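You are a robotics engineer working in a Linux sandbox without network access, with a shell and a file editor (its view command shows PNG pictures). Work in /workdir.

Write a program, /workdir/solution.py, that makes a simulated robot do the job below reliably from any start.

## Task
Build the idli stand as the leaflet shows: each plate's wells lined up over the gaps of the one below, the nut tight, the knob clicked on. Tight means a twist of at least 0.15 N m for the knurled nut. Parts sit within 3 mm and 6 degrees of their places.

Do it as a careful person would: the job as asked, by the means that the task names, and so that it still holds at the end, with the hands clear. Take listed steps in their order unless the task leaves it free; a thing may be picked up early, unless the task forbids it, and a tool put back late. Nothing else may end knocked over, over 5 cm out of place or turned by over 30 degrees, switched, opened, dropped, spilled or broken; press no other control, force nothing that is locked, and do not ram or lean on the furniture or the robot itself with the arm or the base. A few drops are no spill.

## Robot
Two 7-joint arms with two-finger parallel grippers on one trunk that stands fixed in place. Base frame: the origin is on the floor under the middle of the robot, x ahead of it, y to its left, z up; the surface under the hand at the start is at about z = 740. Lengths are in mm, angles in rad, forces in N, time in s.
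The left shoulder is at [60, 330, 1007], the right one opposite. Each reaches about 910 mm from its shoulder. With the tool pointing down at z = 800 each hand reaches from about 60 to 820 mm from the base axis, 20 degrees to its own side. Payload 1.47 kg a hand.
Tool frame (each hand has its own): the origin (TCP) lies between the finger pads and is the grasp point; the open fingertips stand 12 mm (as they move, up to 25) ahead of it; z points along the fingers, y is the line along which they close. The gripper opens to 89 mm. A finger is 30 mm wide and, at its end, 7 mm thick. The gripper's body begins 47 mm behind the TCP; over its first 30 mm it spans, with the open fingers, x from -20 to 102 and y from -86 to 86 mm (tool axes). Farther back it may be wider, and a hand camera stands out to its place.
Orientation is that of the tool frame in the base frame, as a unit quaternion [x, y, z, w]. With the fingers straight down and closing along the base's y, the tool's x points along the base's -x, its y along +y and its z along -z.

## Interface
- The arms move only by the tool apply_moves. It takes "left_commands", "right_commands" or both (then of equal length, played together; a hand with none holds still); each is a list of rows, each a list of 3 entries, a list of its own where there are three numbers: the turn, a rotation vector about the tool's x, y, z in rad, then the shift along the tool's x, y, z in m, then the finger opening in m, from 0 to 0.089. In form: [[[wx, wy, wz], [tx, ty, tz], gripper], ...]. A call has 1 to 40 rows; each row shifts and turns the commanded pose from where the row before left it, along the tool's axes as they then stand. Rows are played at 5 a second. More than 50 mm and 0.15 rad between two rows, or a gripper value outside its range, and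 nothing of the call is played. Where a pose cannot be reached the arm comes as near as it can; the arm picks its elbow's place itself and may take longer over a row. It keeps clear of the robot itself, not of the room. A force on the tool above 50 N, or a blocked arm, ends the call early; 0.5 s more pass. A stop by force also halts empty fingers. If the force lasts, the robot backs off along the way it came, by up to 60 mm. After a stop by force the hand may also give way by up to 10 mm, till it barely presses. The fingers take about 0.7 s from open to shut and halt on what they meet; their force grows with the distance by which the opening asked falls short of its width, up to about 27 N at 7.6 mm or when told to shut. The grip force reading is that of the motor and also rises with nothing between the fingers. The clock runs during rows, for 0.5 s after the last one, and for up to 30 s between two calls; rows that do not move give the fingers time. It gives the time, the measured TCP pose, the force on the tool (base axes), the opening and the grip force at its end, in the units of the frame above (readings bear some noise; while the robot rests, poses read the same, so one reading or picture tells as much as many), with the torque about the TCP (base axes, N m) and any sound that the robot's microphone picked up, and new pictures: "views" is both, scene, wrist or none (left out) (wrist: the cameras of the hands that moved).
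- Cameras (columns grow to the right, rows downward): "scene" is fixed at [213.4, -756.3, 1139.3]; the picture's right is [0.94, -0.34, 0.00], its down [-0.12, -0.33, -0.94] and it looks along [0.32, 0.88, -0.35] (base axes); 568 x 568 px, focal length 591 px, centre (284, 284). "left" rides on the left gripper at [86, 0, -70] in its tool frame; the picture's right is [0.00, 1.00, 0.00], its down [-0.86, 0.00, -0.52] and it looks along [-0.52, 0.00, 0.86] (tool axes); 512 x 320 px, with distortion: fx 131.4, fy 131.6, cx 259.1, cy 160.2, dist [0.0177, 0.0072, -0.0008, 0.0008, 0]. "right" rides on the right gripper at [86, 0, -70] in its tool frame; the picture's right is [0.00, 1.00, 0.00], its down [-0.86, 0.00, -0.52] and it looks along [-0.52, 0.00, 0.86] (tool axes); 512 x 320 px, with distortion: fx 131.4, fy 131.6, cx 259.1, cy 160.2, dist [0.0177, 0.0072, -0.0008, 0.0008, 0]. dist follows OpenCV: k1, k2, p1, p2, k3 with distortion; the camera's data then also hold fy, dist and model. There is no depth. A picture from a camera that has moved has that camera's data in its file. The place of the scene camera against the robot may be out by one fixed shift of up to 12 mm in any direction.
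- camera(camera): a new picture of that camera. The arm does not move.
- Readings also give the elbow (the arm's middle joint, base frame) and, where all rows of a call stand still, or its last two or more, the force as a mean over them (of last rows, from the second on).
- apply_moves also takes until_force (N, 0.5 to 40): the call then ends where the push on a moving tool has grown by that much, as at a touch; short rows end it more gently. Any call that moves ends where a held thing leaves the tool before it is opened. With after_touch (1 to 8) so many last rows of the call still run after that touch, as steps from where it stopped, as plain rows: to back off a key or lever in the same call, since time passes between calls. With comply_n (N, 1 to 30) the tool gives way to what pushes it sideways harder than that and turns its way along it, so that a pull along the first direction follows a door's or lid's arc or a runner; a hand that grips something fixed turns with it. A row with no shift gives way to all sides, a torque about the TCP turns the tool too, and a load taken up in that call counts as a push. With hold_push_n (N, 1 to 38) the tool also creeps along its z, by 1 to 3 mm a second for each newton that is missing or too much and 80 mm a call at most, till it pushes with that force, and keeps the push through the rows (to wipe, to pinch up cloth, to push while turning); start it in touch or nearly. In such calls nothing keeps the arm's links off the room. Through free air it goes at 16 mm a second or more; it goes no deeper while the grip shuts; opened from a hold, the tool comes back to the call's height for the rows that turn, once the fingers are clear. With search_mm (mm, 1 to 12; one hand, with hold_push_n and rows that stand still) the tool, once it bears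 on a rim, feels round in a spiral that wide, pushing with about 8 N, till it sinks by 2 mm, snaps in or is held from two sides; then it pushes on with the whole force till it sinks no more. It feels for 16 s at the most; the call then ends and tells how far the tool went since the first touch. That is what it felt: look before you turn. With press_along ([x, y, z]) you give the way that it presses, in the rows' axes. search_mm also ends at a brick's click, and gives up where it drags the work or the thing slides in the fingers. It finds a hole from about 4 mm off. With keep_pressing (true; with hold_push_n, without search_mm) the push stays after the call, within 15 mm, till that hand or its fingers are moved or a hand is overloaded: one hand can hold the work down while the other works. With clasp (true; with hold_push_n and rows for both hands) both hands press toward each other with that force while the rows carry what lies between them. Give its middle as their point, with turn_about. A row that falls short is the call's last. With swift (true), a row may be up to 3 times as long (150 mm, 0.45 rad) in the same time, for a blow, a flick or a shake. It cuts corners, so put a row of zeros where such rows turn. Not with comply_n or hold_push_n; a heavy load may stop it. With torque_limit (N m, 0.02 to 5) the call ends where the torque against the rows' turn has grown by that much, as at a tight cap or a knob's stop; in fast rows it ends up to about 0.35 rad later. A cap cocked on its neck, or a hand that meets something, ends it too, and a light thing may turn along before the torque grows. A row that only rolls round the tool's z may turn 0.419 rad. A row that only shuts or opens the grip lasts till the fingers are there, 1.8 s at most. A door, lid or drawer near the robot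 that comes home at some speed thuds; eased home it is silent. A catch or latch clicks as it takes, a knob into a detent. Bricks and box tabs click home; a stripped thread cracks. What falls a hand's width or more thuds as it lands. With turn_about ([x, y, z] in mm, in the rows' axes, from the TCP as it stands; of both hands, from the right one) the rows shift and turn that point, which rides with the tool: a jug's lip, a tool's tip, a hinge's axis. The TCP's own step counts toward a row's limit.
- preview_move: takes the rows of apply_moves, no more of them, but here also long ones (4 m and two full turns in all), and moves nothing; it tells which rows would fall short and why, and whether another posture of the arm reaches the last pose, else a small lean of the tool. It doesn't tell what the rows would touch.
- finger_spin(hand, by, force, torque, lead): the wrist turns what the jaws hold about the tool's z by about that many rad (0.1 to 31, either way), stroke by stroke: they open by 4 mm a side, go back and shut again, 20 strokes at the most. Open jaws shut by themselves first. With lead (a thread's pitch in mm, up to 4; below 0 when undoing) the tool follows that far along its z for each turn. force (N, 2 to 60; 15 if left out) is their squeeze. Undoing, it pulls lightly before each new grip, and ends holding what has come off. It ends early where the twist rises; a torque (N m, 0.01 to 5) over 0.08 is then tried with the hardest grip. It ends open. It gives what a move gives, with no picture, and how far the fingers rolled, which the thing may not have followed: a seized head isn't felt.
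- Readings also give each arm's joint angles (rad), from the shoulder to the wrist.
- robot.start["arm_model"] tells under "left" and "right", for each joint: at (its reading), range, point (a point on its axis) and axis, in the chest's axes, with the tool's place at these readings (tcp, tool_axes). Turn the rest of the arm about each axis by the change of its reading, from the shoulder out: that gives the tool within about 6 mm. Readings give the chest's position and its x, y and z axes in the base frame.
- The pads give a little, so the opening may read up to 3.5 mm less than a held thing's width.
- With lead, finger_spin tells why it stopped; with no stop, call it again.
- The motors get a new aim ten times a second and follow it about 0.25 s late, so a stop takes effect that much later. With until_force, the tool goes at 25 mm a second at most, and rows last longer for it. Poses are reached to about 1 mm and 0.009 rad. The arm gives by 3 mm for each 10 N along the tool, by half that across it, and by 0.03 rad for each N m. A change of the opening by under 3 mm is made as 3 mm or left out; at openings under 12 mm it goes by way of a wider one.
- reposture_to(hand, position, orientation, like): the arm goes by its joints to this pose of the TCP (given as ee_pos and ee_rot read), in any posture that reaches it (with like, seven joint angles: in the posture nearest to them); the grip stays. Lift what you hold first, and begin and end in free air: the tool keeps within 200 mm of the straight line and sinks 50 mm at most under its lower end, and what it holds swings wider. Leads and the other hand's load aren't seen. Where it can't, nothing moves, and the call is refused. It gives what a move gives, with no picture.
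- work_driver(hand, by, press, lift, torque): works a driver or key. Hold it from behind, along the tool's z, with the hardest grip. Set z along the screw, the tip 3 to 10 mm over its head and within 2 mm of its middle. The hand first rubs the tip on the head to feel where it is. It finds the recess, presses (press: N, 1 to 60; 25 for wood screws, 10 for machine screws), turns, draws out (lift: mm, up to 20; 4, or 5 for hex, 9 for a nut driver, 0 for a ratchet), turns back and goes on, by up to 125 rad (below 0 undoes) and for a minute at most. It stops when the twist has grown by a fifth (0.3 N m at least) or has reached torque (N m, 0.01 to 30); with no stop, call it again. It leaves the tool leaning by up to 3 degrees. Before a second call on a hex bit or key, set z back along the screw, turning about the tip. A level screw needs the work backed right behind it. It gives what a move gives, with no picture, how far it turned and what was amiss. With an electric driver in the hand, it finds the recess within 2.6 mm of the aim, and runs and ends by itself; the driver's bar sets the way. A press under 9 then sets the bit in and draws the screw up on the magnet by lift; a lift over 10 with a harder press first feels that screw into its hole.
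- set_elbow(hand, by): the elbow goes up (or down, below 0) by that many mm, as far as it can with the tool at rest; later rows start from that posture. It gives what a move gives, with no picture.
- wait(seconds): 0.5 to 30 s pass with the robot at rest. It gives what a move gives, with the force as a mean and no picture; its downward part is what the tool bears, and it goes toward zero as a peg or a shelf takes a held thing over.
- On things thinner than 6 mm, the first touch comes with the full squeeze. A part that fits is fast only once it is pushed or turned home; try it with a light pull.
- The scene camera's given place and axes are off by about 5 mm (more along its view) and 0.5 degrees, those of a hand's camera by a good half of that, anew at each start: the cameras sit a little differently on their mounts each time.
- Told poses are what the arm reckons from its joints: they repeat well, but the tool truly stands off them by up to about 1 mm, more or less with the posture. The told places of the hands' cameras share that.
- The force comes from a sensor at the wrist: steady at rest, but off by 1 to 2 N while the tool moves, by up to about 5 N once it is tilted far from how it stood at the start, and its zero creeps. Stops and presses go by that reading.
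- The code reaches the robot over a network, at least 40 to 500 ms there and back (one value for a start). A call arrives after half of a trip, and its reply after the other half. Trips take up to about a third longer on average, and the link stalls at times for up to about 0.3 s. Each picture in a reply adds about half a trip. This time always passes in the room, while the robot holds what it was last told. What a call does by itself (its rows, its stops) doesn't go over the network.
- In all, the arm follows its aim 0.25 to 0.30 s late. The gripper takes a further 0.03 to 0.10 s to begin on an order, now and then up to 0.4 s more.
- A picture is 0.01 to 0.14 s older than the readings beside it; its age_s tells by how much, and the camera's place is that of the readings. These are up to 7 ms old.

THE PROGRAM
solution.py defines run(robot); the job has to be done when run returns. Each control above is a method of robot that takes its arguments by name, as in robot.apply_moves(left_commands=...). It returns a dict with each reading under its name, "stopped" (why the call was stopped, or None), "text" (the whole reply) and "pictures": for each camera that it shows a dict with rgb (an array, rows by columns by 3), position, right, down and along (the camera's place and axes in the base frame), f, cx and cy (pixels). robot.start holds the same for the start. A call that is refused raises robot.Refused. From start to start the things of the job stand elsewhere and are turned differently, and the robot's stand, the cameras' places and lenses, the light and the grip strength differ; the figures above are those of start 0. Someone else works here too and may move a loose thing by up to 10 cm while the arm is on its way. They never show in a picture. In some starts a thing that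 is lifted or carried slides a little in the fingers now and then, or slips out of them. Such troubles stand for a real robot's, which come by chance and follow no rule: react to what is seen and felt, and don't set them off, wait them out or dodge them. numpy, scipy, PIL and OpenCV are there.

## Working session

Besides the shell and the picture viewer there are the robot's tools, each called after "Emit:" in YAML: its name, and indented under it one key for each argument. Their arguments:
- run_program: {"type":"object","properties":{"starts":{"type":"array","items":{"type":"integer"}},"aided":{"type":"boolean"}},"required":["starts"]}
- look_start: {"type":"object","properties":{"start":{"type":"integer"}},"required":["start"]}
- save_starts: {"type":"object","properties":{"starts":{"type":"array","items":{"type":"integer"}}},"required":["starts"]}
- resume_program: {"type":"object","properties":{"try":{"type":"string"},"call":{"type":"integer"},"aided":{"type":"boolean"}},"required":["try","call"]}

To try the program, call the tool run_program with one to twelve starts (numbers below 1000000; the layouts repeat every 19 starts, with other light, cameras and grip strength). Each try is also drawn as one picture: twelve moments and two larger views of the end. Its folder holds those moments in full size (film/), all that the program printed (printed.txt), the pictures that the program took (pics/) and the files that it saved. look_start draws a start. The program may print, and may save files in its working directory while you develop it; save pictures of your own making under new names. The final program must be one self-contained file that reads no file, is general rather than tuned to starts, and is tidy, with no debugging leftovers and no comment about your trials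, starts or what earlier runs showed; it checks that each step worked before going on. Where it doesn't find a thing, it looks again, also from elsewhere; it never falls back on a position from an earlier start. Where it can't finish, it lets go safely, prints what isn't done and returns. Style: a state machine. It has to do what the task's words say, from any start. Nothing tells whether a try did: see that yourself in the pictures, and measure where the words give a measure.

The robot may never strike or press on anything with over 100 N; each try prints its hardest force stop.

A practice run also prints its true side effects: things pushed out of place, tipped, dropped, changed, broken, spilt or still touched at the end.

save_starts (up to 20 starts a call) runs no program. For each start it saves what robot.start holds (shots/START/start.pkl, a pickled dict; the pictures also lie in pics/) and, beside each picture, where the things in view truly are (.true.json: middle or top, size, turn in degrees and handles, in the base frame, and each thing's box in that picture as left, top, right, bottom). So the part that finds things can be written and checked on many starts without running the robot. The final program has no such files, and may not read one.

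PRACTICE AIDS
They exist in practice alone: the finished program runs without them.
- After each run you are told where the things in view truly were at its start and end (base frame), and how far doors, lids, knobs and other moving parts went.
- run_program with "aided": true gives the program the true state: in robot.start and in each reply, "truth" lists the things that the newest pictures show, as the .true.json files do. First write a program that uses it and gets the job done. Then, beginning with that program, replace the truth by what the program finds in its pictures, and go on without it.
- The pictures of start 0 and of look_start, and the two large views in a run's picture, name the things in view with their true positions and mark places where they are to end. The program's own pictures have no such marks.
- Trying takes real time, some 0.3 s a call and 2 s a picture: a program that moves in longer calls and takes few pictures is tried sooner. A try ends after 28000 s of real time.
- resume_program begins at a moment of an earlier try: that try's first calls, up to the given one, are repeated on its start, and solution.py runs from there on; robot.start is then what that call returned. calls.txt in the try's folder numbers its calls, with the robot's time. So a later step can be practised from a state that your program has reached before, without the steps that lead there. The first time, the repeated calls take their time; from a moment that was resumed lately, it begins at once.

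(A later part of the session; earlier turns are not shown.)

```bash
cd /workdir/dev; cat m5_job.py
```

```text
# --------------------------------------------------------------------------------------- job

# Where each hand looks down from: x, y from the table's middle to its own side, turn of its facing, lean.
TABLE_MIDDLE_Y = 85.0
STATIONS = (((550, 190, 25, -15), (550, 390, 35, -20), (400, 300, 35, -25)),
            ((480, 110, 30, -20), (640, 330, 25, -15), (450, 470, 35, -25), (330, 220, 35, -25)),
            ((600, 250, 25, -10), (560, 500, 35, -15), (400, 130, 30, -25), (330, 400, 35, -25)))

# Where the rod is felt for, along the hand's facing and across it; the camera is least sure along it.
PROBES = sorted(((along, across) for along in np.arange(-4, 5) * 1.3 for across in (-1.3, 0, 1.3)
                 if abs(along) < 3 or not across), key=lambda probe: np.hypot(probe[0], 1.6 * probe[1]))

THREAD_PITCH = 1.25
TIGHT = 0.20                # N m; the nut is turned till the wrist feels this, well over what is asked
SURE = 0.42                 # the least share of an outline that a picture must show
MOST_TROUBLES = 8           # for one part


class State(Enum):
    SURVEY = auto()
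    CHOOSE = auto()
    APPROACH = auto()
    GRASP = auto()
    PINCH = auto()
    CARRY = auto()
    THREAD = auto()
    SEAT = auto()
    REGRIP = auto()
    CLICK = auto()
    RELEASE = auto()
    SCREW = auto()
    TIGHTEN = auto()
    SET_DOWN = auto()
    RECOVER = auto()
    FINISH = auto()


class Job:
    """The state machine.  Each state is a method that does one step, checks it and names the next state."""

    def __init__(self, robot):
        self.robot, self.world = robot, World()
        self.arms = [Arm(robot, side) for side in SIDES]
        self.planner = Planner(self.world, self.arms)
        self.state, self.arm = State.SURVEY, self.arms[0]
        self.pick = self.hold = self.seat_pose = self.free_force = self.failed = None
        self.surveys = self.troubles = self.misses = 0

    def run(self):
        while self.state is not State.FINISH:
            try:
                self.state = getattr(self, self.state.name.lower())()
            except (Trouble, self.robot.Refused) as trouble:
                print(f"{self.state.name.lower()}: {trouble}")
                self.troubles, self.failed = self.troubles + 1, self.state
                self.state = State.RECOVER if self.troubles < MOST_TROUBLES else State.FINISH
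        self.finish()

    def again(self, state, most, trouble):
        """Goes back to a state for another try, unless there have been too many."""
        self.misses += 1
        if self.misses > most:
            raise Trouble(trouble)
        return state

    @property
    def kind(self):
        return self.pick.part.kind

    @property
    def held(self):
        """The pose of the part in the hand."""
        return self.arm.pose @ self.hold

    @property
    def on_rod(self):
        """Whether the part that is or just was in the hand stands over the rod's axis."""
        return self.hold is not None and np.linalg.norm((self.held - self.world.stand)[:2, 3]) < 8

    @property
    def side_force(self):
        return (self.arm.read("wrist_force") - self.free_force) * [1, 1, 0]

    # ---- moves that several states share

    def travel(self, arm, q):
        """Takes an empty hand up from among the things and through free air to a posture."""
        if arm.aim[2, 3] < ROD_TOP + 70:
            out, *rest = self.planner.retreat(arm)
            arm.play(arm.steps([out], 12))
            arm.play(arm.steps(rest, 25) + rest[-1:])
            arm.aim = arm.pose
        for route in self.planner.routes(arm, q):
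            try:
                for posture in route:
                    arm.reposture(posture)
                return
            except self.robot.Refused:
                continue
        raise Trouble(f"the {arm.side} arm finds no free way")

    def park(self, arm):
        if not arm.parked:
            out = SIDES[arm.side]
            postures = arm.model.postures(shift(380, out * 480, 1050) @ hand_pose(out * 30 * DEG, 0), 3)
            self.travel(arm, min(postures, key=lambda q: arm.model.strain(q) + 0.1 * np.abs(q - arm.joints).max()))
            arm.parked = True

    def take_turn(self, arm, q):
        """Parks the other arm and brings this one to a posture."""
        for other in self.arms:
            if other is not arm:
                self.park(other)
        self.arm = arm
        self.travel(arm, q)

    def give_way(self):
        """Backs out of a grasp that something has blocked, to try another."""
        pick = self.pick
        pick.part.blocked.append(facing_of(pick.grasp))
        ready = pick.goal.ready(pick.grasp, pick.hold)
        self.arm.move(moved(ready, max(self.arm.pose[2, 3] - ready[2, 3], 0) * UP), moved(ready, 25 * UP), stride=8)
        return self.again(State.CHOOSE, 5, f"something is in the way of the {self.kind.name}")

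    def lift(self):
        """Lifts the part in the shut fingers, out from the stack if it lay there; gives a view of it."""
        arm, pick, part, world = self.arm, self.pick, self.pick.part, self.world
        self.hold = pick.goal.settled(np.linalg.inv(arm.pose) @ pick.grasp @ pick.hold)
        world.parts.remove(part)
        if part.kind.hang and tilt_of(part.pose) < 2.5 * DEG and not world.is_stray(part):
            world.spots.append(np.append(part.middle[:2], part.lowest))
        start, out = arm.aim, world.way_out(part)
        first = 14 if part.lowest > BOSS_Z - 8 else 4
        arm.move(moved(start, first * UP), moved(start, out + (first + 6) * UP), stride=4)
        self.misses = 0
        return arm.look(moved(start, out + pick.goal.lift * UP), stride=15)

    def check_hold(self, view):
        """Learns how the part lies in the fingers."""
        pose, _ = measure_held(self.kind, view.tool @ self.hold, view)
        self.hold = np.linalg.inv(view.tool) @ pose

    def tool_for(self, position, yaw=None):
        """The tool's pose that holds the part level at a position."""
        frame = levelled(self.arm.aim @ self.hold)
        if yaw is not None:
            frame = turn("z", wrap(yaw - yaw_of(frame), WELL_PITCH)) @ frame
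        return placed(frame, position) @ np.linalg.inv(self.hold)

    def wanted_yaw(self):
        """For a plate, the yaw that puts its wells over the gaps of the one below."""
        return yaw_of(self.world.stand) + WELL_PITCH / 2 if self.kind is PLATE and self.world.stack else None

    def feel_down(self, z, force, stride):
        """Lowers the held part's origin toward a height; tells whether something stopped it."""
        drop = self.held[2, 3] - z
        return drop > 0 and self.arm.feel(moved(self.arm.aim, -drop * UP), force, stride)

    def bring_over(self, goals):
        """Carries the part to the start of its way down to the first goal that it can reach; gives that way."""
        arm = self.arm
        for goal in goals:
            carry = self.planner.carry(arm, arm.joints, self.pick.part, arm.aim, self.hold, goal, {})
            if carry:
                arm.move(*carry.keys, stride=22)
                return carry.way_down
        raise Trouble(f"the {self.kind.name} cannot be brought to its place as it is held")

    # ---- states

    def survey(self):
        """Looks over the table with both hands, from other places each time, and round the stand if that is known."""
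        views, first = [], self.world.ground is None
        for arm in self.arms:
            own, out = [arm.view()] if first and arm.reply is self.robot.start else [], SIDES[arm.side]
            for x, y, facing, lean in STATIONS[self.surveys % len(STATIONS)]:
                position = np.array([x, TABLE_MIDDLE_Y + out * y, TRAVEL_Z])
                tool = hand_pose(bearing(position - arm.model.shoulder) + out * facing * DEG, lean * DEG)
                postures = arm.model.postures(placed(tool, position), 4)
                if postures:
                    self.take_turn(arm, min(postures, key=lambda q: np.abs(q - arm.joints).max()))
                    own.append(arm.look())
            for direction in (145, 100, 55) if own and self.world.stand is not None else ():
                q = self.planner.lookout(arm, own[-1], out * direction * DEG)
                if q is not None:
                    self.take_turn(arm, q)
                    own.append(arm.look())
            if arm.mount is MOUNT:
                arm.mount = calibrate(own)
            for view in own:
                view.pose = view.tool @ arm.mount
            views += own
        self.surveys, self.failed = self.surveys + 1, None
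        self.world.update(views)
        if self.world.stand is None or self.world.leaflet is None and not self.world.stack and self.surveys < len(STATIONS):
            raise Trouble("the stand or the leaflet is not to be seen")
        return State.CHOOSE

    def choose(self):
        """Settles on the next part, the arm and the grasp."""
        stack = self.world.stack
        if NUT in stack and not self.world.nut_tight:
            return State.SCREW
        if len(stack) == len(STEPS):
            return State.FINISH
        pick = self.planner.choose(STEPS[len(stack)], self.arm)
        if pick is None:
            raise Trouble(f"no {STEPS[len(stack)].name} is in sight and in reach")
        self.pick = pick
        return State.APPROACH

    def approach(self):
        """Comes down over the part and measures it in three pictures."""
        pick = self.pick
        arm, part, goal = pick.arm, pick.part, pick.goal
        planned = self.planner.grasp_cost(part, goal, pick.grasp, pick.hold, pick.skew)
        self.take_turn(arm, pick.postures[0])
        arm.gap = goal.width + PLAY
        first, second, _ = looks_before(goal.ready(pick.grasp, pick.hold), pick.skew)
        views = [arm.look(entry_above(first, arm.model.shoulder), first), arm.look(second)]
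        for last in (False, True):
            pose, shown = measure_part(part, views)
            if shown.mean() < SURE or shown[-1] < min(SURE, shown[0] - 0.15):
                part.doubt += 0.3
                raise Trouble(f"the {part.kind.name} is not where it was seen")
            part.pose, part.measured = pose, True
            grasp = part.frame_like(pick.grasp @ pick.hold) @ np.linalg.inv(pick.hold)
            distance, angle = apart(grasp, pick.grasp)
            if (distance > 20 or angle > 12 * DEG
                    or self.planner.grasp_cost(part, goal, grasp, pick.hold, pick.skew) > planned + 0.7):
                return self.again(State.CHOOSE, 5, f"the {part.kind.name} lies awkwardly")
            pick.grasp = grasp
            if not last:
                views.append(arm.look(looks_before(goal.ready(grasp, pick.hold), pick.skew)[2]))
        return State.PINCH if pick.by_rim else State.GRASP

    def grasp(self):
        """Feels its way down, shuts the fingers and lifts the part."""
        arm, pick = self.arm, self.pick
        if arm.feel(pick.goal.ready(pick.grasp, pick.hold), 4, 3.5) or arm.feel(pick.grasp, 3, 1.5):
            if apart(arm.pose, pick.grasp)[0] > 3.3:
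                return self.give_way()
            arm.move(moved(arm.aim, UP))
        arm.take(self.kind)
        self.check_hold(self.lift())
        return State.CARRY if pick.goal.on_rod else State.SET_DOWN

    def pinch(self):
        """Slides the lower finger under the rim of a disc, shuts the fingers and lifts it."""
        arm, pick = self.arm, self.pick
        ready = pick.goal.ready(pick.grasp, pick.hold)
        arm.feel(moved(ready, -2 * UP), 1.5, 1.0)
        if arm.pose[2, 3] < ready[2, 3] + 3:
            arm.feel(moved(arm.aim, 1.15 * (pick.grasp - ready)[:3, 3] + 0.4 * UP), 4, 1.5)
        if apart(arm.pose, pick.grasp)[0] > 7:
            return self.give_way()
        arm.grip(0)
        view = self.lift()
        if fit(RIM, Part(self.kind, self.held).rim, [view], [4, 4, 2, 0.08, 0.08, 0])[1][0] < SURE:
            raise Trouble(f"the fingers missed the {self.kind.name}")
        arm.load = replace(self.kind, width=arm.opening)
        return State.SET_DOWN

    def carry(self):
        """Brings the part over the stand, and measures the hold and the rod; on a second try, from aside too."""
        arm, world = self.arm, self.world
        goal = self.planner.rod_goal(self.kind)
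        if self.on_rod:
            way = goal.way_down(self.tool_for(goal.position))
            views = [arm.look(way[0], moved(way[0], 60 * sideways(way[0])))]
        else:
            self.bring_over([goal])
            self.check_hold(arm.look())
            views, way = [], goal.way_down(self.tool_for(goal.position))
        self.seat_pose = way[-1]
        views.append(arm.look(way[0]))
        self.free_force, arm.heard = arm.read("wrist_force"), ""
        self.check_hold(views[-1])
        for view in views:
            outline = [ring(self.kind.radius + 1.5, z, 24) for z in (-self.kind.hang * (self.kind is HOOD), self.kind.length)]
            view.hide(apply(view.tool @ self.hold, np.vstack(outline + [ring(self.kind.radius - 12, -self.kind.hang, 24)])))
        stand, shown = world.measure_stand(world.stand, views, 3)
        if shown < SURE:
            raise Trouble("the stand is not where it was seen")
        world.stand = stand
        return State.THREAD

    def thread(self):
        """Feels for the rod's tip with the bore, by light touches."""
        arm = self.arm
        ahead, side = heading(facing_of(arm.aim)), sideways(arm.aim)
        seen = self.world.stand[:3, 3] + ROD_TOP * UP
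        untried, tried = [(arm.rod_offset + along) * ahead + across * side for along, across in PROBES], []
        arm.move(self.tool_for(seen + max(self.held[2, 3] - ROD_TOP, 20) * UP, self.wanted_yaw()))
        while untried and len(tried) < (len(PROBES) if self.misses else 9):
            offset = untried.pop(0)
            if any(np.linalg.norm(offset - old) < 0.6 for old in tried):
                continue
            tried.append(offset)
            self.seat_pose = self.tool_for(seen + offset + (self.world.rest_z(self.kind) - ROD_TOP) * UP, self.wanted_yaw())
            above = arm.home_in(moved(self.seat_pose, (ROD_TOP + 4 - self.world.rest_z(self.kind)) * UP))
            self.free_force = arm.read("wrist_force")
            touched = arm.feel(moved(above, -11 * UP), 2.2, 0.6)
            if not touched or self.held[2, 3] < ROD_TOP - 5:
                arm.rod_offset = np.clip((arm.rod_offset + offset @ ahead) / 2, -1.5, 1.5)
                return State.SEAT
            if np.linalg.norm(self.side_force) > 0.6:
                untried.insert(0, (self.held[:3, 3] - seen) * [1, 1, 0] + 1.1 * unit(self.side_force))
            arm.move(moved(arm.aim, 5 * UP), stride=3)
        arm.move(moved(arm.aim, 15 * UP))
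        return self.again(State.CARRY, 1, f"the {self.kind.name} does not find the rod")

    def seat(self):
        """Lowers the part along the rod till it rests, and checks its height and its turn."""
        arm, rest = self.arm, self.world.rest_z(self.kind)
        for n in range(10):
            stages = ((max(ROD_TOP - 36, rest + 6), 1.5), (rest + 6, 4.0), (rest - 5, 0.8))
            touched = any(self.feel_down(z, 3.5 + 0.25 * n, stride) for z, stride in stages)
            if self.kind.hang:
                self.check_hold(arm.look())
            wanted, height = self.wanted_yaw(), self.held[2, 3] - rest
            turned = wanted is not None and abs(wrap(wanted - yaw_of(self.held), WELL_PITCH)) > 2.5 * DEG
            if touched and abs(height) < (2.8 if self.kind.hang else 4.5) and not turned:
                self.seat_pose = arm.aim
                return State.CLICK if self.kind is KNOB else State.RELEASE
            arm.move(self.tool_for(self.held[:3, 3] + 3 * UP, wanted), stride=2)
            if np.linalg.norm(self.side_force) > 0.7:
                arm.move(moved(arm.aim, np.clip(self.side_force, -1.5, 1.5) + 0.5 * unit(self.side_force)))
            if touched and height > 2.8:
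                self.ease_down(5.5 + 0.4 * n, 1.3 + 0.1 * n)
        raise Trouble(f"the {self.kind.name} does not go down to its seat")

    def ease_down(self, depth, width):
        """Circles under a light push, so that a part that has caught on the rod slips on."""
        middle, turns = self.arm.aim, np.linspace(0, 1, 28)
        self.arm.play([moved(middle, width * np.sin(np.pi * t) * heading(8 * np.pi * t) - depth * min(6 * t, 1) * UP)
                       for t in turns])
        self.arm.move(moved(middle, min(self.arm.pose[2, 3] + 1 - middle[2, 3], 0) * UP), stride=2)

    def regrip(self):
        """Feels whether a part that has left the fingers lies on the rod, and takes it again."""
        arm, self.hold = self.arm, self.pick.hold
        above, caught = max(arm.aim[2, 3] - self.seat_pose[2, 3], 8), SHOULDER_Z - self.world.rest_z(self.kind)
        arm.move(moved(self.seat_pose, above * UP), stride=10)
        for height in (caught, 0) if 0 < caught < above + 3 else (0,):
            arm.feel(moved(self.seat_pose, height * UP), 3, 3)
            arm.grip(0)
            if arm.holds(self.kind):
                arm.load = self.kind
                if self.kind is PLATE:
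                    self.hold = np.linalg.inv(arm.pose) @ best_yaw(self.held, [arm.look()])
                arm.move(moved(arm.aim, 3 * UP), stride=2)
                return State.SEAT
            arm.grip(self.kind.width + PLAY)
        self.hold = None
        raise Trouble(f"the {self.kind.name} is not on the rod")

    def click(self):
        """Presses the knob till it is heard to snap; failing that, tries it with a pull."""
        arm = self.arm
        rest = arm.aim
        for force in (24, 30, 36):
            if "snap" in arm.heard:
                break
            arm.feel(moved(rest, -1.6 * force * UP), force, 1.0)
            arm.play(arm.steps([rest], 4))
        if "snap" not in arm.heard:
            arm.play(arm.steps([moved(rest, 6 * UP)], 1.0) + [moved(rest, 6 * UP)] * 3)
            fast = arm.read("wrist_force")[2] - self.free_force[2] < -3
            arm.play(arm.steps([rest], 2))
            if not fast:
                raise Trouble("the knob does not click on")
        return State.RELEASE

    def release(self):
        """Lets go, backs off and checks the stack in a picture."""
        arm, world, wanted, hold = self.arm, self.world, self.wanted_yaw(), self.hold
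        guess = turn("z", yaw_of(self.held) if self.kind is PLATE else yaw_of(world.stand))
        guess[:2, 3] = self.held[:2, 3]
        arm.grip(self.kind.width + PLAY)
        self.hold, world.stand = None, guess
        world.stack.append(self.kind)
        view = arm.look(arm.aim @ BACK_OFF, stride=12)
        stand, shown = world.measure_stand(guess, [view], 1.5)
        if self.kind is PLATE and shown > SURE:
            if wanted is not None and abs(wrap(yaw_of(stand) - wanted, WELL_PITCH)) > 4 * DEG:
                world.stack.pop()
                world.stand, self.hold = placed(turn("z", wanted - WELL_PITCH / 2), guess[:3, 3]), hold
                return self.again(State.REGRIP, 3, "the plate keeps turning out of line")
            world.stand = placed(stand, guess[:3, 3])
        self.troubles = self.misses = self.surveys = 0
        if shown < SURE - 0.1:
            raise Trouble("the stack does not look as it should")
        return State.CHOOSE

    def screw(self):
        """Takes the nut from straight above and runs it down the thread."""
        world = self.world
        reach = finger_reach(NUT.width)
        options, balls = [], gripper_balls(NUT.width + PLAY)
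        for arm, facing in product(self.arms, FACINGS):
            tool = placed(hand_pose(facing, 0), world.stand[:3, 3] + (THREAD_START_Z + 3 + reach) * UP)
            inward = unit((arm.model.shoulder - tool[:3, 3]) * [1, 1, 0])
            path = [moved(tool, 75 * UP + 70 * inward), moved(tool, 24 * UP), tool]
            cost = crowding(self.planner.room(path, balls, []), 20) + 0.1 * (arm is not self.arm)
            options += [(cost + effort + 0.05 * abs(q[6]), arm, q, tool)
                        for effort, q, _ in self.planner.postures(arm, path)]
        if not options:
            raise Trouble("no arm reaches the nut from above")
        _, arm, q, tool = min(options, key=lambda option: option[0])
        self.take_turn(arm, q)
        arm.gap = NUT.width + PLAY
        stand, shown = world.measure_stand(world.stand, [arm.look(), arm.look(moved(tool, 24 * UP))], 3)
        if shown < SURE - 0.1:
            raise Trouble("the stand is not where it was seen")
        tool, world.stand = moved(tool, stand[:3, 3] - world.stand[:3, 3]), stand
        if arm.feel(arm.home_in(moved(tool, 16 * UP)) @ shift(0, 0, 16), 4, 2.5):
            raise Trouble("something is in the way of the nut")
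        for _ in range(5):
            arm.spin(by=15, force=15, torque=0.18, lead=THREAD_PITCH)
            if arm.reply["stopped"] or arm.pose[2, 3] - reach < world.seat_z - NUT.length + 0.5:
                return State.TIGHTEN
        raise Trouble("the nut does not come down")

    def tighten(self):
        """Turns the nut on in small steps, pressing down so that the stand does not turn with it."""
        arm, world = self.arm, self.world
        height = world.seat_z - NUT.length + 3 + finger_reach(NUT.width)
        start = placed(arm.aim, np.append(arm.aim[:2, 3], height))
        start = start @ turn("z", min(1.4 - arm.model.roll * arm.joints[6], 0))
        twists = [0.0, 0.0]
        for push in (3, 4, 5, 6, 8, 8, 8):
            arm.move(start)
            free = arm.read("moment")[2]
            arm.take(NUT)
            for angle in np.arange(1, 10) * 0.12:
                turned = start @ turn("z", angle)
                if not arm.play([turned @ shift(0, 0, min(push + 5 * angle, 9))] * 4):
                    break
                twists.append(arm.read("moment")[2] - free)
                world.nut_tight = min(twists[-2:]) > TIGHT
                if world.nut_tight:
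                    break
            arm.play([turned])
            arm.grip(NUT.width + PLAY)
            if world.nut_tight:
                self.troubles = 0
                return State.CHOOSE
        raise Trouble("the nut does not get tight")

    def set_down(self):
        """Puts the part in the hand on a free spot, from where it can be taken better."""
        arm, part, world = self.arm, self.pick.part, self.world
        goal, planner = self.pick.goal, self.planner
        way = self.bring_over([goal] * (not goal.on_rod) + planner.spot_goals(part, type(goal))
                              + [planner.home_goal(part, type(goal))])
        arm.move(*way[:-1], stride=20)
        if self.pick.by_rim:
            arm.load = None
            arm.feel(way[-1], 8, 4)
        else:
            arm.feel(moved(way[-1], -12 * UP), 2.5, 1.5)
            world.parts.append(Part(part.kind, self.held, measured=True))
        self.let_go()
        return State.SURVEY if self.failed or self.pick.by_rim else State.CHOOSE

    def recover(self):
        """After a trouble: finds a part on the rod again, or frees the hand and looks anew."""
        arm, on_rod = self.arm, self.on_rod
        self.misses = 0
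        if arm.load and self.hold is not None:
            if on_rod:
                arm.move(moved(arm.aim, max(ROD_TOP + 30 - self.held[2, 3], 0) * UP), stride=4)
            return State.SET_DOWN
        if self.failed in (State.APPROACH, State.GRASP, State.PINCH) and self.hold is None:
            self.pick.part.blocked.append(facing_of(self.pick.grasp))
        self.let_go()
        return State.REGRIP if on_rod else State.SURVEY

    def finish(self):
        """Lets go, takes the hands away and tells what is not done."""
        steps = [self.set_down] if self.arm.load and self.hold is not None and not self.on_rod else []
        steps += [self.let_go] + [partial(self.park, arm) for arm in sorted(self.arms, key=lambda arm: arm is not self.arm)]
        for step in steps:
            try:
                step()
            except (Trouble, self.robot.Refused) as trouble:
                print(f"finish: {trouble}")
        missing = [f"{kind.name} (step {n})" for n, kind in enumerate(STEPS, 1) if n > len(self.world.stack)]
        if NUT in self.world.stack and not self.world.nut_tight:
            missing.insert(0, "tightening the nut")
        print("Not done: " + ", ".join(missing) if missing else "The idli stand is built.")

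    def let_go(self):
        self.hold = None
        if self.arm.gap == 0:
            self.arm.grip(min(max(self.arm.opening, self.pick.goal.width) + PLAY, 89))
```

```bash
cd /workdir/dev; cat m2_hand.py m3_view.py m3_fit.py m3_shape.py
```

```text
class Arm:
    """One arm of the robot: its moves and its newest readings."""

    def __init__(self, robot, side):
        self.robot, self.side = robot, side
        self.model = Kinematics(robot.start, side)
        self.reply = robot.start
        self.aim = self.pose
        self.gap = 89.0
        self.mount = MOUNT
        self.parked = False
        self.load = None            # the kind of part that it holds
        self.heard = ""
        self.rod_offset = 0.0       # how far beyond the place where its camera sees it the rod is met

    def read(self, name):
        return np.array(self.reply[f"{self.side}_{name}"], float)

    @property
    def pose(self):
        out = shift(*self.read("ee_pos"))
        out[:3, :3] = Rotation.from_quat(self.read("ee_rot")).as_matrix()
        return out

    @property
    def joints(self):
        return self.read("joint angles")

    @property
    def opening(self):
        return float(self.read("opening"))

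    def holds(self, kind):
        return self.gap == 0 and -5 < self.opening - kind.width < 3

    def note(self, reply, aim):
        """Takes in the reply to a move, and makes sure that a held part is still there."""
        self.reply = reply
        self.aim = self.pose if reply["stopped"] else aim
        self.heard += str(reply.get("heard") or "")
        if self.load and not self.holds(self.load):
            lost, self.load = self.load, None
            raise Trouble(f"the {lost.name} has left the fingers")

    def view(self):
        picture = self.reply["pictures"][self.side]
        axes = np.transpose([picture[axis] for axis in ("right", "down", "along")])
        camera = np.eye(4)
        camera[:3, :3] = Rotation.from_matrix(axes).as_matrix()
        return View(picture, placed(camera @ np.linalg.inv(MOUNT), self.read("ee_pos")), self.mount, self.opening)

    def play(self, poses, **options):
        """Sends the tool through these poses, one row each; tells whether nothing stopped it."""
        poses = list(poses)
        while poses:
            batch, poses = poses[:40], poses[40:]
            steps = np.linalg.inv([self.aim] + batch[:-1]) @ batch
            rows = [[Rotation.from_matrix(step[:3, :3]).as_rotvec().tolist(), (step[:3, 3] / 1000).tolist(),
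                     self.gap / 1000] for step in steps]
            extra = {key: value for key, value in options.items() if key != "views" or not poses}
            self.note(self.robot.apply_moves(**{f"{self.side}_commands": rows}, **extra), batch[-1])
            if self.reply["stopped"]:
                return False
        return True

    def steps(self, keys, stride):
        poses, last = [], self.aim
        for key in keys:
            distance, angle = apart(last, key)
            poses += list(blend(last, key, int(max(distance / stride, angle / 0.11)) + 1))
            last = key
        return poses

    def move(self, *keys, stride=25.0, **options):
        """A move through free air."""
        for _ in range(2):
            poses = self.steps(keys, stride)
            if not self.play(poses + [poses[-1]] * 2, **options):
                raise Trouble(f"the {self.side} arm was stopped: {self.reply['stopped']}")
            distance, angle = apart(self.pose, self.aim)
            if distance < 3 and angle < 0.025:
                return
            self.aim, keys = self.pose, keys[-1:]
        raise Trouble(f"the {self.side} arm fell short")

    def look(self, *keys, stride=25.0):
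        self.move(*(keys or [self.aim]), stride=stride, views="wrist")
        if self.side not in self.reply["pictures"]:
            self.reply["pictures"] = self.robot.camera(camera=self.side)["pictures"]
        return self.view()

    def home_in(self, goal):
        """Comes down to a pose in three steps, making up for the arm's sideways error after each."""
        error = np.zeros(3)
        for height, stride, gain in ((6, 10, 1.0), (3, 2, 1.0), (0, 2, 0.5)):
            self.move(moved(goal, height * UP - error), stride=stride)
            error += gain * (self.pose - goal)[:3, 3] * [1, 1, 0]
        return moved(goal, -error)

    def feel(self, goal, force, stride):
        """A slow move that ends at a touch; tells whether there was one."""
        return not self.play(self.steps([goal], stride), until_force=force)

    def grip(self, gap):
        self.gap, self.load = gap, None
        self.play([self.aim] * 2)

    def take(self, kind):
        """Shuts the fingers on a part."""
        self.grip(0)
        if not self.holds(kind):
            raise Trouble(f"the fingers missed the {kind.name}")
        self.load = kind

    def spin(self, **options):
        self.reply = self.robot.finger_spin(hand=self.side, **options)
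        self.aim, self.gap = self.pose, self.opening

    def reposture(self, q):
        """Goes to a posture along the straight line between the joint angles."""
        start = self.joints
        pieces = int(np.abs(q - start).max() / 1.0) + 1
        for share in np.arange(1, pieces + 1) / pieces:
            like = start + share * (q - start)
            pose = self.model.frames(like)[1]
            self.parked = False
            self.note(self.robot.reposture_to(
                hand=self.side, position=pose[:3, 3].tolist(),
                orientation=Rotation.from_matrix(pose[:3, :3]).as_quat().tolist(), like=like.tolist()), pose)
            if self.reply["stopped"]:
                raise Trouble(f"the {self.side} arm was stopped: {self.reply['stopped']}")


# ---------------------------------------------------------------------------------- pictures

MOUNT = shift(86, 0, -69.5) @ turn("y", -31.15 * DEG) @ turn("z", np.pi / 2)

# Edges of the open gripper as its camera sees them: two ends in the tool's axes, for the side y > 0.
GRIPPER_EDGES = np.array([
    [(-14.6, 44.4, 6.0), (-14.6, 44.4, -20.0)],
    [(10.0, 44.5, 12.1), (-10.0, 44.5, 12.1)],
    [(14.9, 51.5, -2.0), (14.9, 51.5, 9.0)],
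    [(14.4, 46.8, 11.9), (14.4, 49.0, 11.9)],
    [(7.3, 67.4, -35.9), (7.6, 74.1, -43.1)],
    [(24.2, 1.3, -45.6), (23.9, 18.0, -45.5)]])


def gripper_solids(opening):
    """The corners of convex pieces that hold the gripper."""
    side, tip = opening / 2, finger_reach(opening)
    finger = [(x, y, z) for x in (-16, 16) for y, z in
              ((side - 1, tip + 1), (side + 8, tip + 1), (side - 1, tip - 42), (side + 11, tip - 42))]
    link = [(x, y, z) for x in (-16, 20) for y, z in
            ((side, tip - 40), (side + 28, tip - 44), (side + 34, tip - 70), (50, -85), (10, -70))]
    body = [(x, y, z) for x in (0, 26) for y, z in ((0, -45), (45, -45), (45, -75), (0, -75))]
    return [np.multiply(corners, (1, sign, 1)) for corners in (finger, link, body) for sign in (1, -1)]


class View:
    """One picture of a hand camera, and where it was taken from."""

    def __init__(self, picture, tool, mount, opening):
        self.tool, self.pose = tool, tool @ mount
        self.rgb = cv2.GaussianBlur(picture["rgb"].astype(np.float32), (0, 0), 0.6)
        self.focal = np.array([picture["f"], picture["fy"]])
        self.centre = np.array([picture["cx"], picture["cy"]])
        self.distortion = picture["dist"]
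        self.open = np.ones(self.rgb.shape[:2], np.float32)
        for corners in gripper_solids(opening):
            self.hide(apply(tool, corners))

    @property
    def eye(self):
        return self.pose[:3, 3]

    def project(self, points):
        local = (points - self.eye) @ self.pose[:3, :3]
        x, y = np.moveaxis(np.clip(local[..., :2] / np.maximum(local[..., 2:], 1e-3), -4, 4), -1, 0)
        k1, k2, p1, p2, k3 = self.distortion
        r2 = x * x + y * y
        gain = 1 + r2 * (k1 + r2 * (k2 + r2 * k3))
        return self.centre + self.focal * np.stack([x * gain + 2 * p1 * x * y + p2 * (r2 + 2 * x * x),
                                                    y * gain + 2 * p2 * x * y + p1 * (r2 + 2 * y * y)], -1)

    def hide(self, corners):
        """Marks the pixels that a convex solid covers as of no use."""
        ahead = corners[(corners - self.eye) @ self.pose[:3, 2] > 1]
        if len(ahead) > 2:
            pixels = np.round(self.project(ahead).clip(-2000, 2000)).astype(np.int32)
            cv2.fillConvexPoly(self.open, cv2.convexHull(pixels), 0)


def sample(image, pixels):
    """The values of an image at a grid of pixels; zero outside it."""
    return cv2.remap(image, pixels.astype(np.float32), None, cv2.INTER_LINEAR, borderMode=cv2.BORDER_CONSTANT)


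# ------------------------------------------------------------------------- fitting outlines

OPPONENT = np.array([[0.33, 0.33, 0.33], [0.9, -0.9, 0.0], [0.0, -0.7, 0.7]], np.float32).T
PIXEL_STEP = 0.5


class Edges:
    """The edges that a picture shows across an outline, within some pixels of it."""

    def __init__(self, view, pose, outline, reach):
        points, tangents = outline(apply(np.linalg.inv(pose), [view.eye])[0])
        pixels = view.project(apply(pose, points))
        along = unit(view.project(apply(pose, points + 0.1 * tangents)) - pixels)
        normal = along[:, ::-1] * [1, -1]
        self.offsets = np.arange(-reach, reach + 0.01, PIXEL_STEP)
        line = pixels[:, None] + np.arange(-reach - 1, reach + 1.01, PIXEL_STEP)[:, None] * normal[:, None]
        colour = sum(sample(view.rgb, line + step * along[:, None]) for step in (-0.8, 0, 0.8)) / 3
        slope = np.linalg.norm((colour[:, 2:] - colour[:, :-2]) @ OPPONENT, axis=2)
        slope /= colour.mean((1, 2))[:, None] + 25
        before, here, after = slope[:, :-2], slope[:, 1:-1], slope[:, 2:]
        in_sight = ndimage.minimum_filter1d(sample(view.open, line), 5)[:, 2:-2] > 0.99
        peaks = in_sight & (here > before) & (here >= after)
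        seen = in_sight[:, len(self.offsets) // 2]
        moves = np.array([view.project(apply(pose @ twist(step), points)) - pixels for step in 1e-3 * np.eye(6)])
        self.strength = (peaks * here ** 2 / (here ** 2 + 0.05 ** 2))[seen]
        self.weight = (peaks * np.sqrt(here))[seen]
        self.places = (self.offsets + PIXEL_STEP * (after - before) / np.maximum(4 * here - 2 * before - 2 * after, 1e-6))[seen]
        self.jacobian = 1e3 * (moves * normal).sum(2).T[seen]
        self.pixels, self.normal = pixels[seen], normal[seen]

    def nearest(self, tolerance):
        """For each point of the outline, the offset of its edge and how far that can be trusted."""
        closeness = np.exp(-0.5 * np.clip(self.places / tolerance, -9, 9) ** 2)
        best = np.arange(len(closeness)), (closeness * self.strength * self.weight).argmax(1)
        trust = (closeness * self.strength)[best]
        return self.places[best] * (trust > 0), trust


def support(outline, pose, views, tolerance=1.0):
    """For each view, the share of an outline that lies on edges."""
    edges = [Edges(view, pose, outline, 3) for view in views]
    return np.array([e.nearest(tolerance)[1].sum() / (len(e.jacobian) + 3) for e in edges])


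def likeliest_step(edges, spread):
    """The change of pose that puts an outline on the most edges, by narrowing random draws."""
    table = ndimage.gaussian_filter1d(np.vstack([e.strength for e in edges]), 0.9 / PIXEL_STEP, mode="constant")
    table = np.pad(table, ((0, 0), (1, 1)))
    jacobian = np.vstack([e.jacobian for e in edges]) / PIXEL_STEP
    dice, rows = np.random.default_rng(0), np.arange(len(table))
    best = np.zeros((1, 6))
    for scale in (1, 0.4, 0.2, 0.1):
        steps = np.vstack([best, best[dice.integers(len(best), size=1500)] + scale * spread * dice.normal(size=(1500, 6))])
        columns = np.clip(np.rint(steps @ jacobian.T).astype(int) + table.shape[1] // 2, 0, table.shape[1] - 1)
        score = table[rows, columns].mean(1) - 0.0008 * ((steps / np.maximum(spread, 1e-9)) ** 2).sum(1)
        best = steps[np.argsort(-score)[:40]]
    return best[0]


def fit(outline, pose, views, spread):
    """The pose near a guess at which an outline lies on edges, and for each view the share that does.

    spread tells how far the guess may be out along and about its own axes."""
    spread, total = np.asarray(spread, float), np.zeros(6)
    for scale, reach in ((1, 14), (0.35, 6)):
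        edges = [Edges(view, pose, outline, reach) for view in views]
        if sum(len(e.jacobian) for e in edges) < 10:
            return pose, np.zeros(len(views))
        step = likeliest_step(edges, scale * spread)
        pose, total = pose @ twist(step), total + step
    for tolerance in (1.2, 1.0, 0.8, 0.8):
        edges = [Edges(view, pose, outline, 3) for view in views]
        offset, trust = map(np.concatenate, zip(*[e.nearest(tolerance) for e in edges]))
        jacobian = np.vstack([e.jacobian for e in edges]) * spread
        weighted = jacobian.T * trust / 0.7 ** 2
        step = spread * np.linalg.solve(weighted @ jacobian + np.eye(6), weighted @ offset - total / np.maximum(spread, 1e-9))
        pose, total = pose @ twist(step), total + step
    return pose, support(outline, pose, views)


def best_fit(fits):
    return max(fits, key=lambda found: found[1].mean())


def segments(ends, spacing):
    """Points along straight edges, and their directions."""
    pieces = [np.linspace(a, b, int(np.linalg.norm(b - a) / spacing) + 2) for a, b in ends]
    return np.vstack(pieces), np.vstack([np.tile(unit(p[-1] - p[0]), (len(p), 1)) for p in pieces])


def calibrate(views):
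    """A camera's true seat on the gripper, from the edges of the open fingers in its pictures."""
    views = [copy(view) for view in views]
    for view in views:
        view.pose, view.open = MOUNT, np.pad(np.ones_like(view.open)[2:-2, 2:-2], 2)
    edges = segments(apply(np.linalg.inv(MOUNT), np.vstack([GRIPPER_EDGES, GRIPPER_EDGES * [1, -1, 1]])), 1.0)
    seen_at, _ = fit(lambda eye: edges, MOUNT, views, [1.8, 1.8, 3.6, 0.004, 0.004, 0.004])
    return MOUNT @ np.linalg.inv(seen_at) @ MOUNT


# ------------------------------------------------------------------------------------- parts

@dataclass(frozen=True)
class Shape:
    """A solid round the z axis, as far as it makes edges in a picture."""
    cylinders: tuple = ()       # (radius, bottom, top)
    circles: tuple = ()         # (distance from the axis, direction, z, radius) of holes and wells
    beads: tuple = ()           # (radius, z, half the thickness) of rolled rims

    def __add__(self, other):
        return Shape(self.cylinders + other.cylinders, self.circles + other.circles, self.beads + other.beads)

    def raised(self, height):
        return Shape(tuple((radius, bottom + height, top + height) for radius, bottom, top in self.cylinders),
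                     tuple((far, way, z + height, radius) for far, way, z, radius in self.circles),
                     tuple((radius, z + height, half) for radius, z, half in self.beads))

    def hides(self, points, eye):
        rays = eye - points
        nearest = -(points[:, :2] * rays[:, :2]).sum(1) / np.maximum((rays[:, :2] ** 2).sum(1), 1e-9)
        hidden = np.zeros(len(points), bool)
        for radius, bottom, top in self.cylinders:
            faces = np.array([[bottom + 0.1], [top - 0.1]])
            enter, leave = np.sort(np.clip((faces - points[:, 2]) / (rays[:, 2] + 1e-9), 0, 1), 0)
            passing = points + np.clip(nearest, enter, leave)[:, None] * rays
            hidden |= (leave > enter) & (np.hypot(passing[:, 0], passing[:, 1]) < radius - 0.05)
        return hidden

    def __call__(self, eye):
        """Points of the edges that an eye sees, and their directions."""
        spacing = max(np.linalg.norm(eye) / 100, 1.0)

        def circle(radius, z):
            points = ring(radius, z, int(np.clip(5 * radius / spacing, 8, 120)))
            return points, unit(np.cross(UP, points))

        pieces = []
        for radius, bottom, top in self.cylinders:
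            pieces += [circle(radius, z) for z in ((top,) if top - bottom < 1 else (bottom, top))]
            if top - bottom > 4:
                spread = np.arccos(radius / max(np.hypot(*eye[:2]), radius))
                sides = turn("z", np.arctan2(eye[1], eye[0]) + np.array([spread, -spread]))
                pieces.append(segments(apply(sides, [(radius, 0, bottom + 1.5), (radius, 0, top - 1.5)]), spacing))
        for distance, direction, z, radius in self.circles:
            points, tangents = circle(radius, z)
            pieces.append((points + distance * heading(direction), tangents))
        for radius, z, half in self.beads:
            points, tangents = circle(radius, z)
            pieces.append((points + half * np.sign(eye[2] - z) * unit(np.cross(tangents, eye - points)), tangents))
        points, tangents = map(np.vstack, zip(*pieces))
        seen = ~self.hides(points, eye)
        return points[seen], tangents[seen]


@dataclass(frozen=True)
class Kind:
    """The measures of one sort of part."""
    name: str
    radius: float       # of its widest outline
    width: float        # where the fingers take it
    length: float       # of the bore
    hang: float         # how far it reaches below the bore
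    grip_z: float       # where the fingertips end
    shape: Shape
    rim_z: float = 0.0  # of a disc
    underside: Shape = Shape()


WELL_PITCH = 120 * DEG
WELLS = Shape(circles=tuple((40.3, k * WELL_PITCH, 1.25, 25.5) for k in range(3)))
STEAM_HOLES = Shape(circles=tuple((far, (k + 0.5) * WELL_PITCH + aside * DEG, 1.25, 2.4) for k in range(3)
                                  for far, aside in ((41.8, 0), (55.3, 8.3), (55.3, -8.3))))
HUB = Shape(((10.1, 1.6, 10.9),), ((0, 0, 10.9, 4.3),))
RIM = Shape(beads=((70.0, 0.0, 0.8),))
PLATE_FACE = Shape(beads=((69.8, 0.9, 1.0),)) + WELLS + STEAM_HOLES
FOOT = Shape(((FOOT_RADIUS, TABLE_Z + 3.5, TABLE_Z + 4), (10.0, BOSS_Z - 10, BOSS_Z)))

PLATE = Kind("plate", 71.0, 20.0, 11.0, 9.0, 3.0, HUB + PLATE_FACE, 0.9, PLATE_FACE)
HOOD = Kind("hood", 71.0, 20.0, 11.0, 9.0, 4.0, HUB + Shape(((70.6, -8.5, -8.0),)), -8.3, RIM.raised(-8.3))
SPACER = Kind("spacer", 10.0, 20.0, 13.0, 0.0, 2.0, Shape(((9.85, 0.2, 12.8),), ((0, 0, 12.8, 4.4), (0, 0, 0.2, 4.4))))
NUT = Kind("nut", 14.0, 28.0, 12.0, 0.0, 2.5, Shape(((13.8, 0.3, 11.7),), ((0, 0, 11.7, 3.9), (0, 0, 0.3, 3.9))))
KNOB = Kind("knob", 17.0, 34.0, 31.0, 0.0, 15.0, Shape(((9.3, 0.0, 17.0), (16.5, 17.0, 28.5))))
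STEPS = (PLATE, SPACER) * 5 + (HOOD, NUT, KNOB)
THREAD_START_Z = ROD_TOP - 20           # where the nut rests before it is turned
SHOULDER_Z = ROD_TOP - 31               # where the rod gets thicker, and a part may catch
KNOB_REST_Z = ROD_TOP - 10.6            # where the knob rests before it is pressed


@dataclass(eq=False)
class Part:
    kind: Kind
    pose: np.ndarray
    measured: bool = False                          # from close by
    doubt: float = 0.0                              # that it is what it seemed from above
    blocked: list = field(default_factory=list)     # facings in which taking it failed

    @property
    def middle(self):
        return apply(self.pose, [[0, 0, self.kind.length / 2]])[0]

    @property
    def lowest(self):
        kind = self.kind
        rims = [ring(radius, z, 16) for radius, *ends in kind.shape.cylinders for z in ends]
        if kind is PLATE:
            rims += [ring(40, -kind.hang, 16), ring(kind.radius, 0, 16)]
        return apply(self.pose, np.vstack(rims))[:, 2].min()

    @property
    def lying(self):
        """Whether it is a small part on its side."""
        return not self.kind.hang and tilt_of(self.pose) > 60 * DEG

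    @property
    def overturned(self):
        """Whether it is a disc with its hub down."""
        return self.kind.hang > 0 and self.pose[2, 2] < 0

    @property
    def rim(self):
        """The frame in the middle of a disc's rim, with z on its upper side."""
        return self.pose @ shift(0, 0, self.kind.rim_z) @ turn("x", np.pi * self.overturned)

    def frame_like(self, other):
        """Of the frames that the part's symmetry allows, the one nearest to another."""
        if self.kind is PLATE:
            return self.pose @ turn("z", np.rint(bearing(self.pose[:3, :3].T @ other[:3, 0]) / WELL_PITCH) * WELL_PITCH)
        axis = self.pose[:3, 2] * (np.sign(self.pose[:3, 2] @ other[:3, 2]) if self.kind in (SPACER, NUT) else 1)
        return placed(swing(other[:3, 2], axis) @ other, self.middle - axis * self.kind.length / 2)

    def pillars(self):
        """Upright cylinders (x, y, radius, top) that hold the part."""
        kind, (x, y, z), slope = self.kind, self.middle, np.sin(tilt_of(self.pose))
        if kind.hang:
            return [(x, y, kind.radius + 1, z + kind.radius * slope + 15 * self.overturned),
                    (x, y, 12, z + kind.length / 2 + 2)]
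        return [(x, y, kind.radius + 1 + 2 * slope, z + kind.length / 2 + 1 + 5 * slope)]
```

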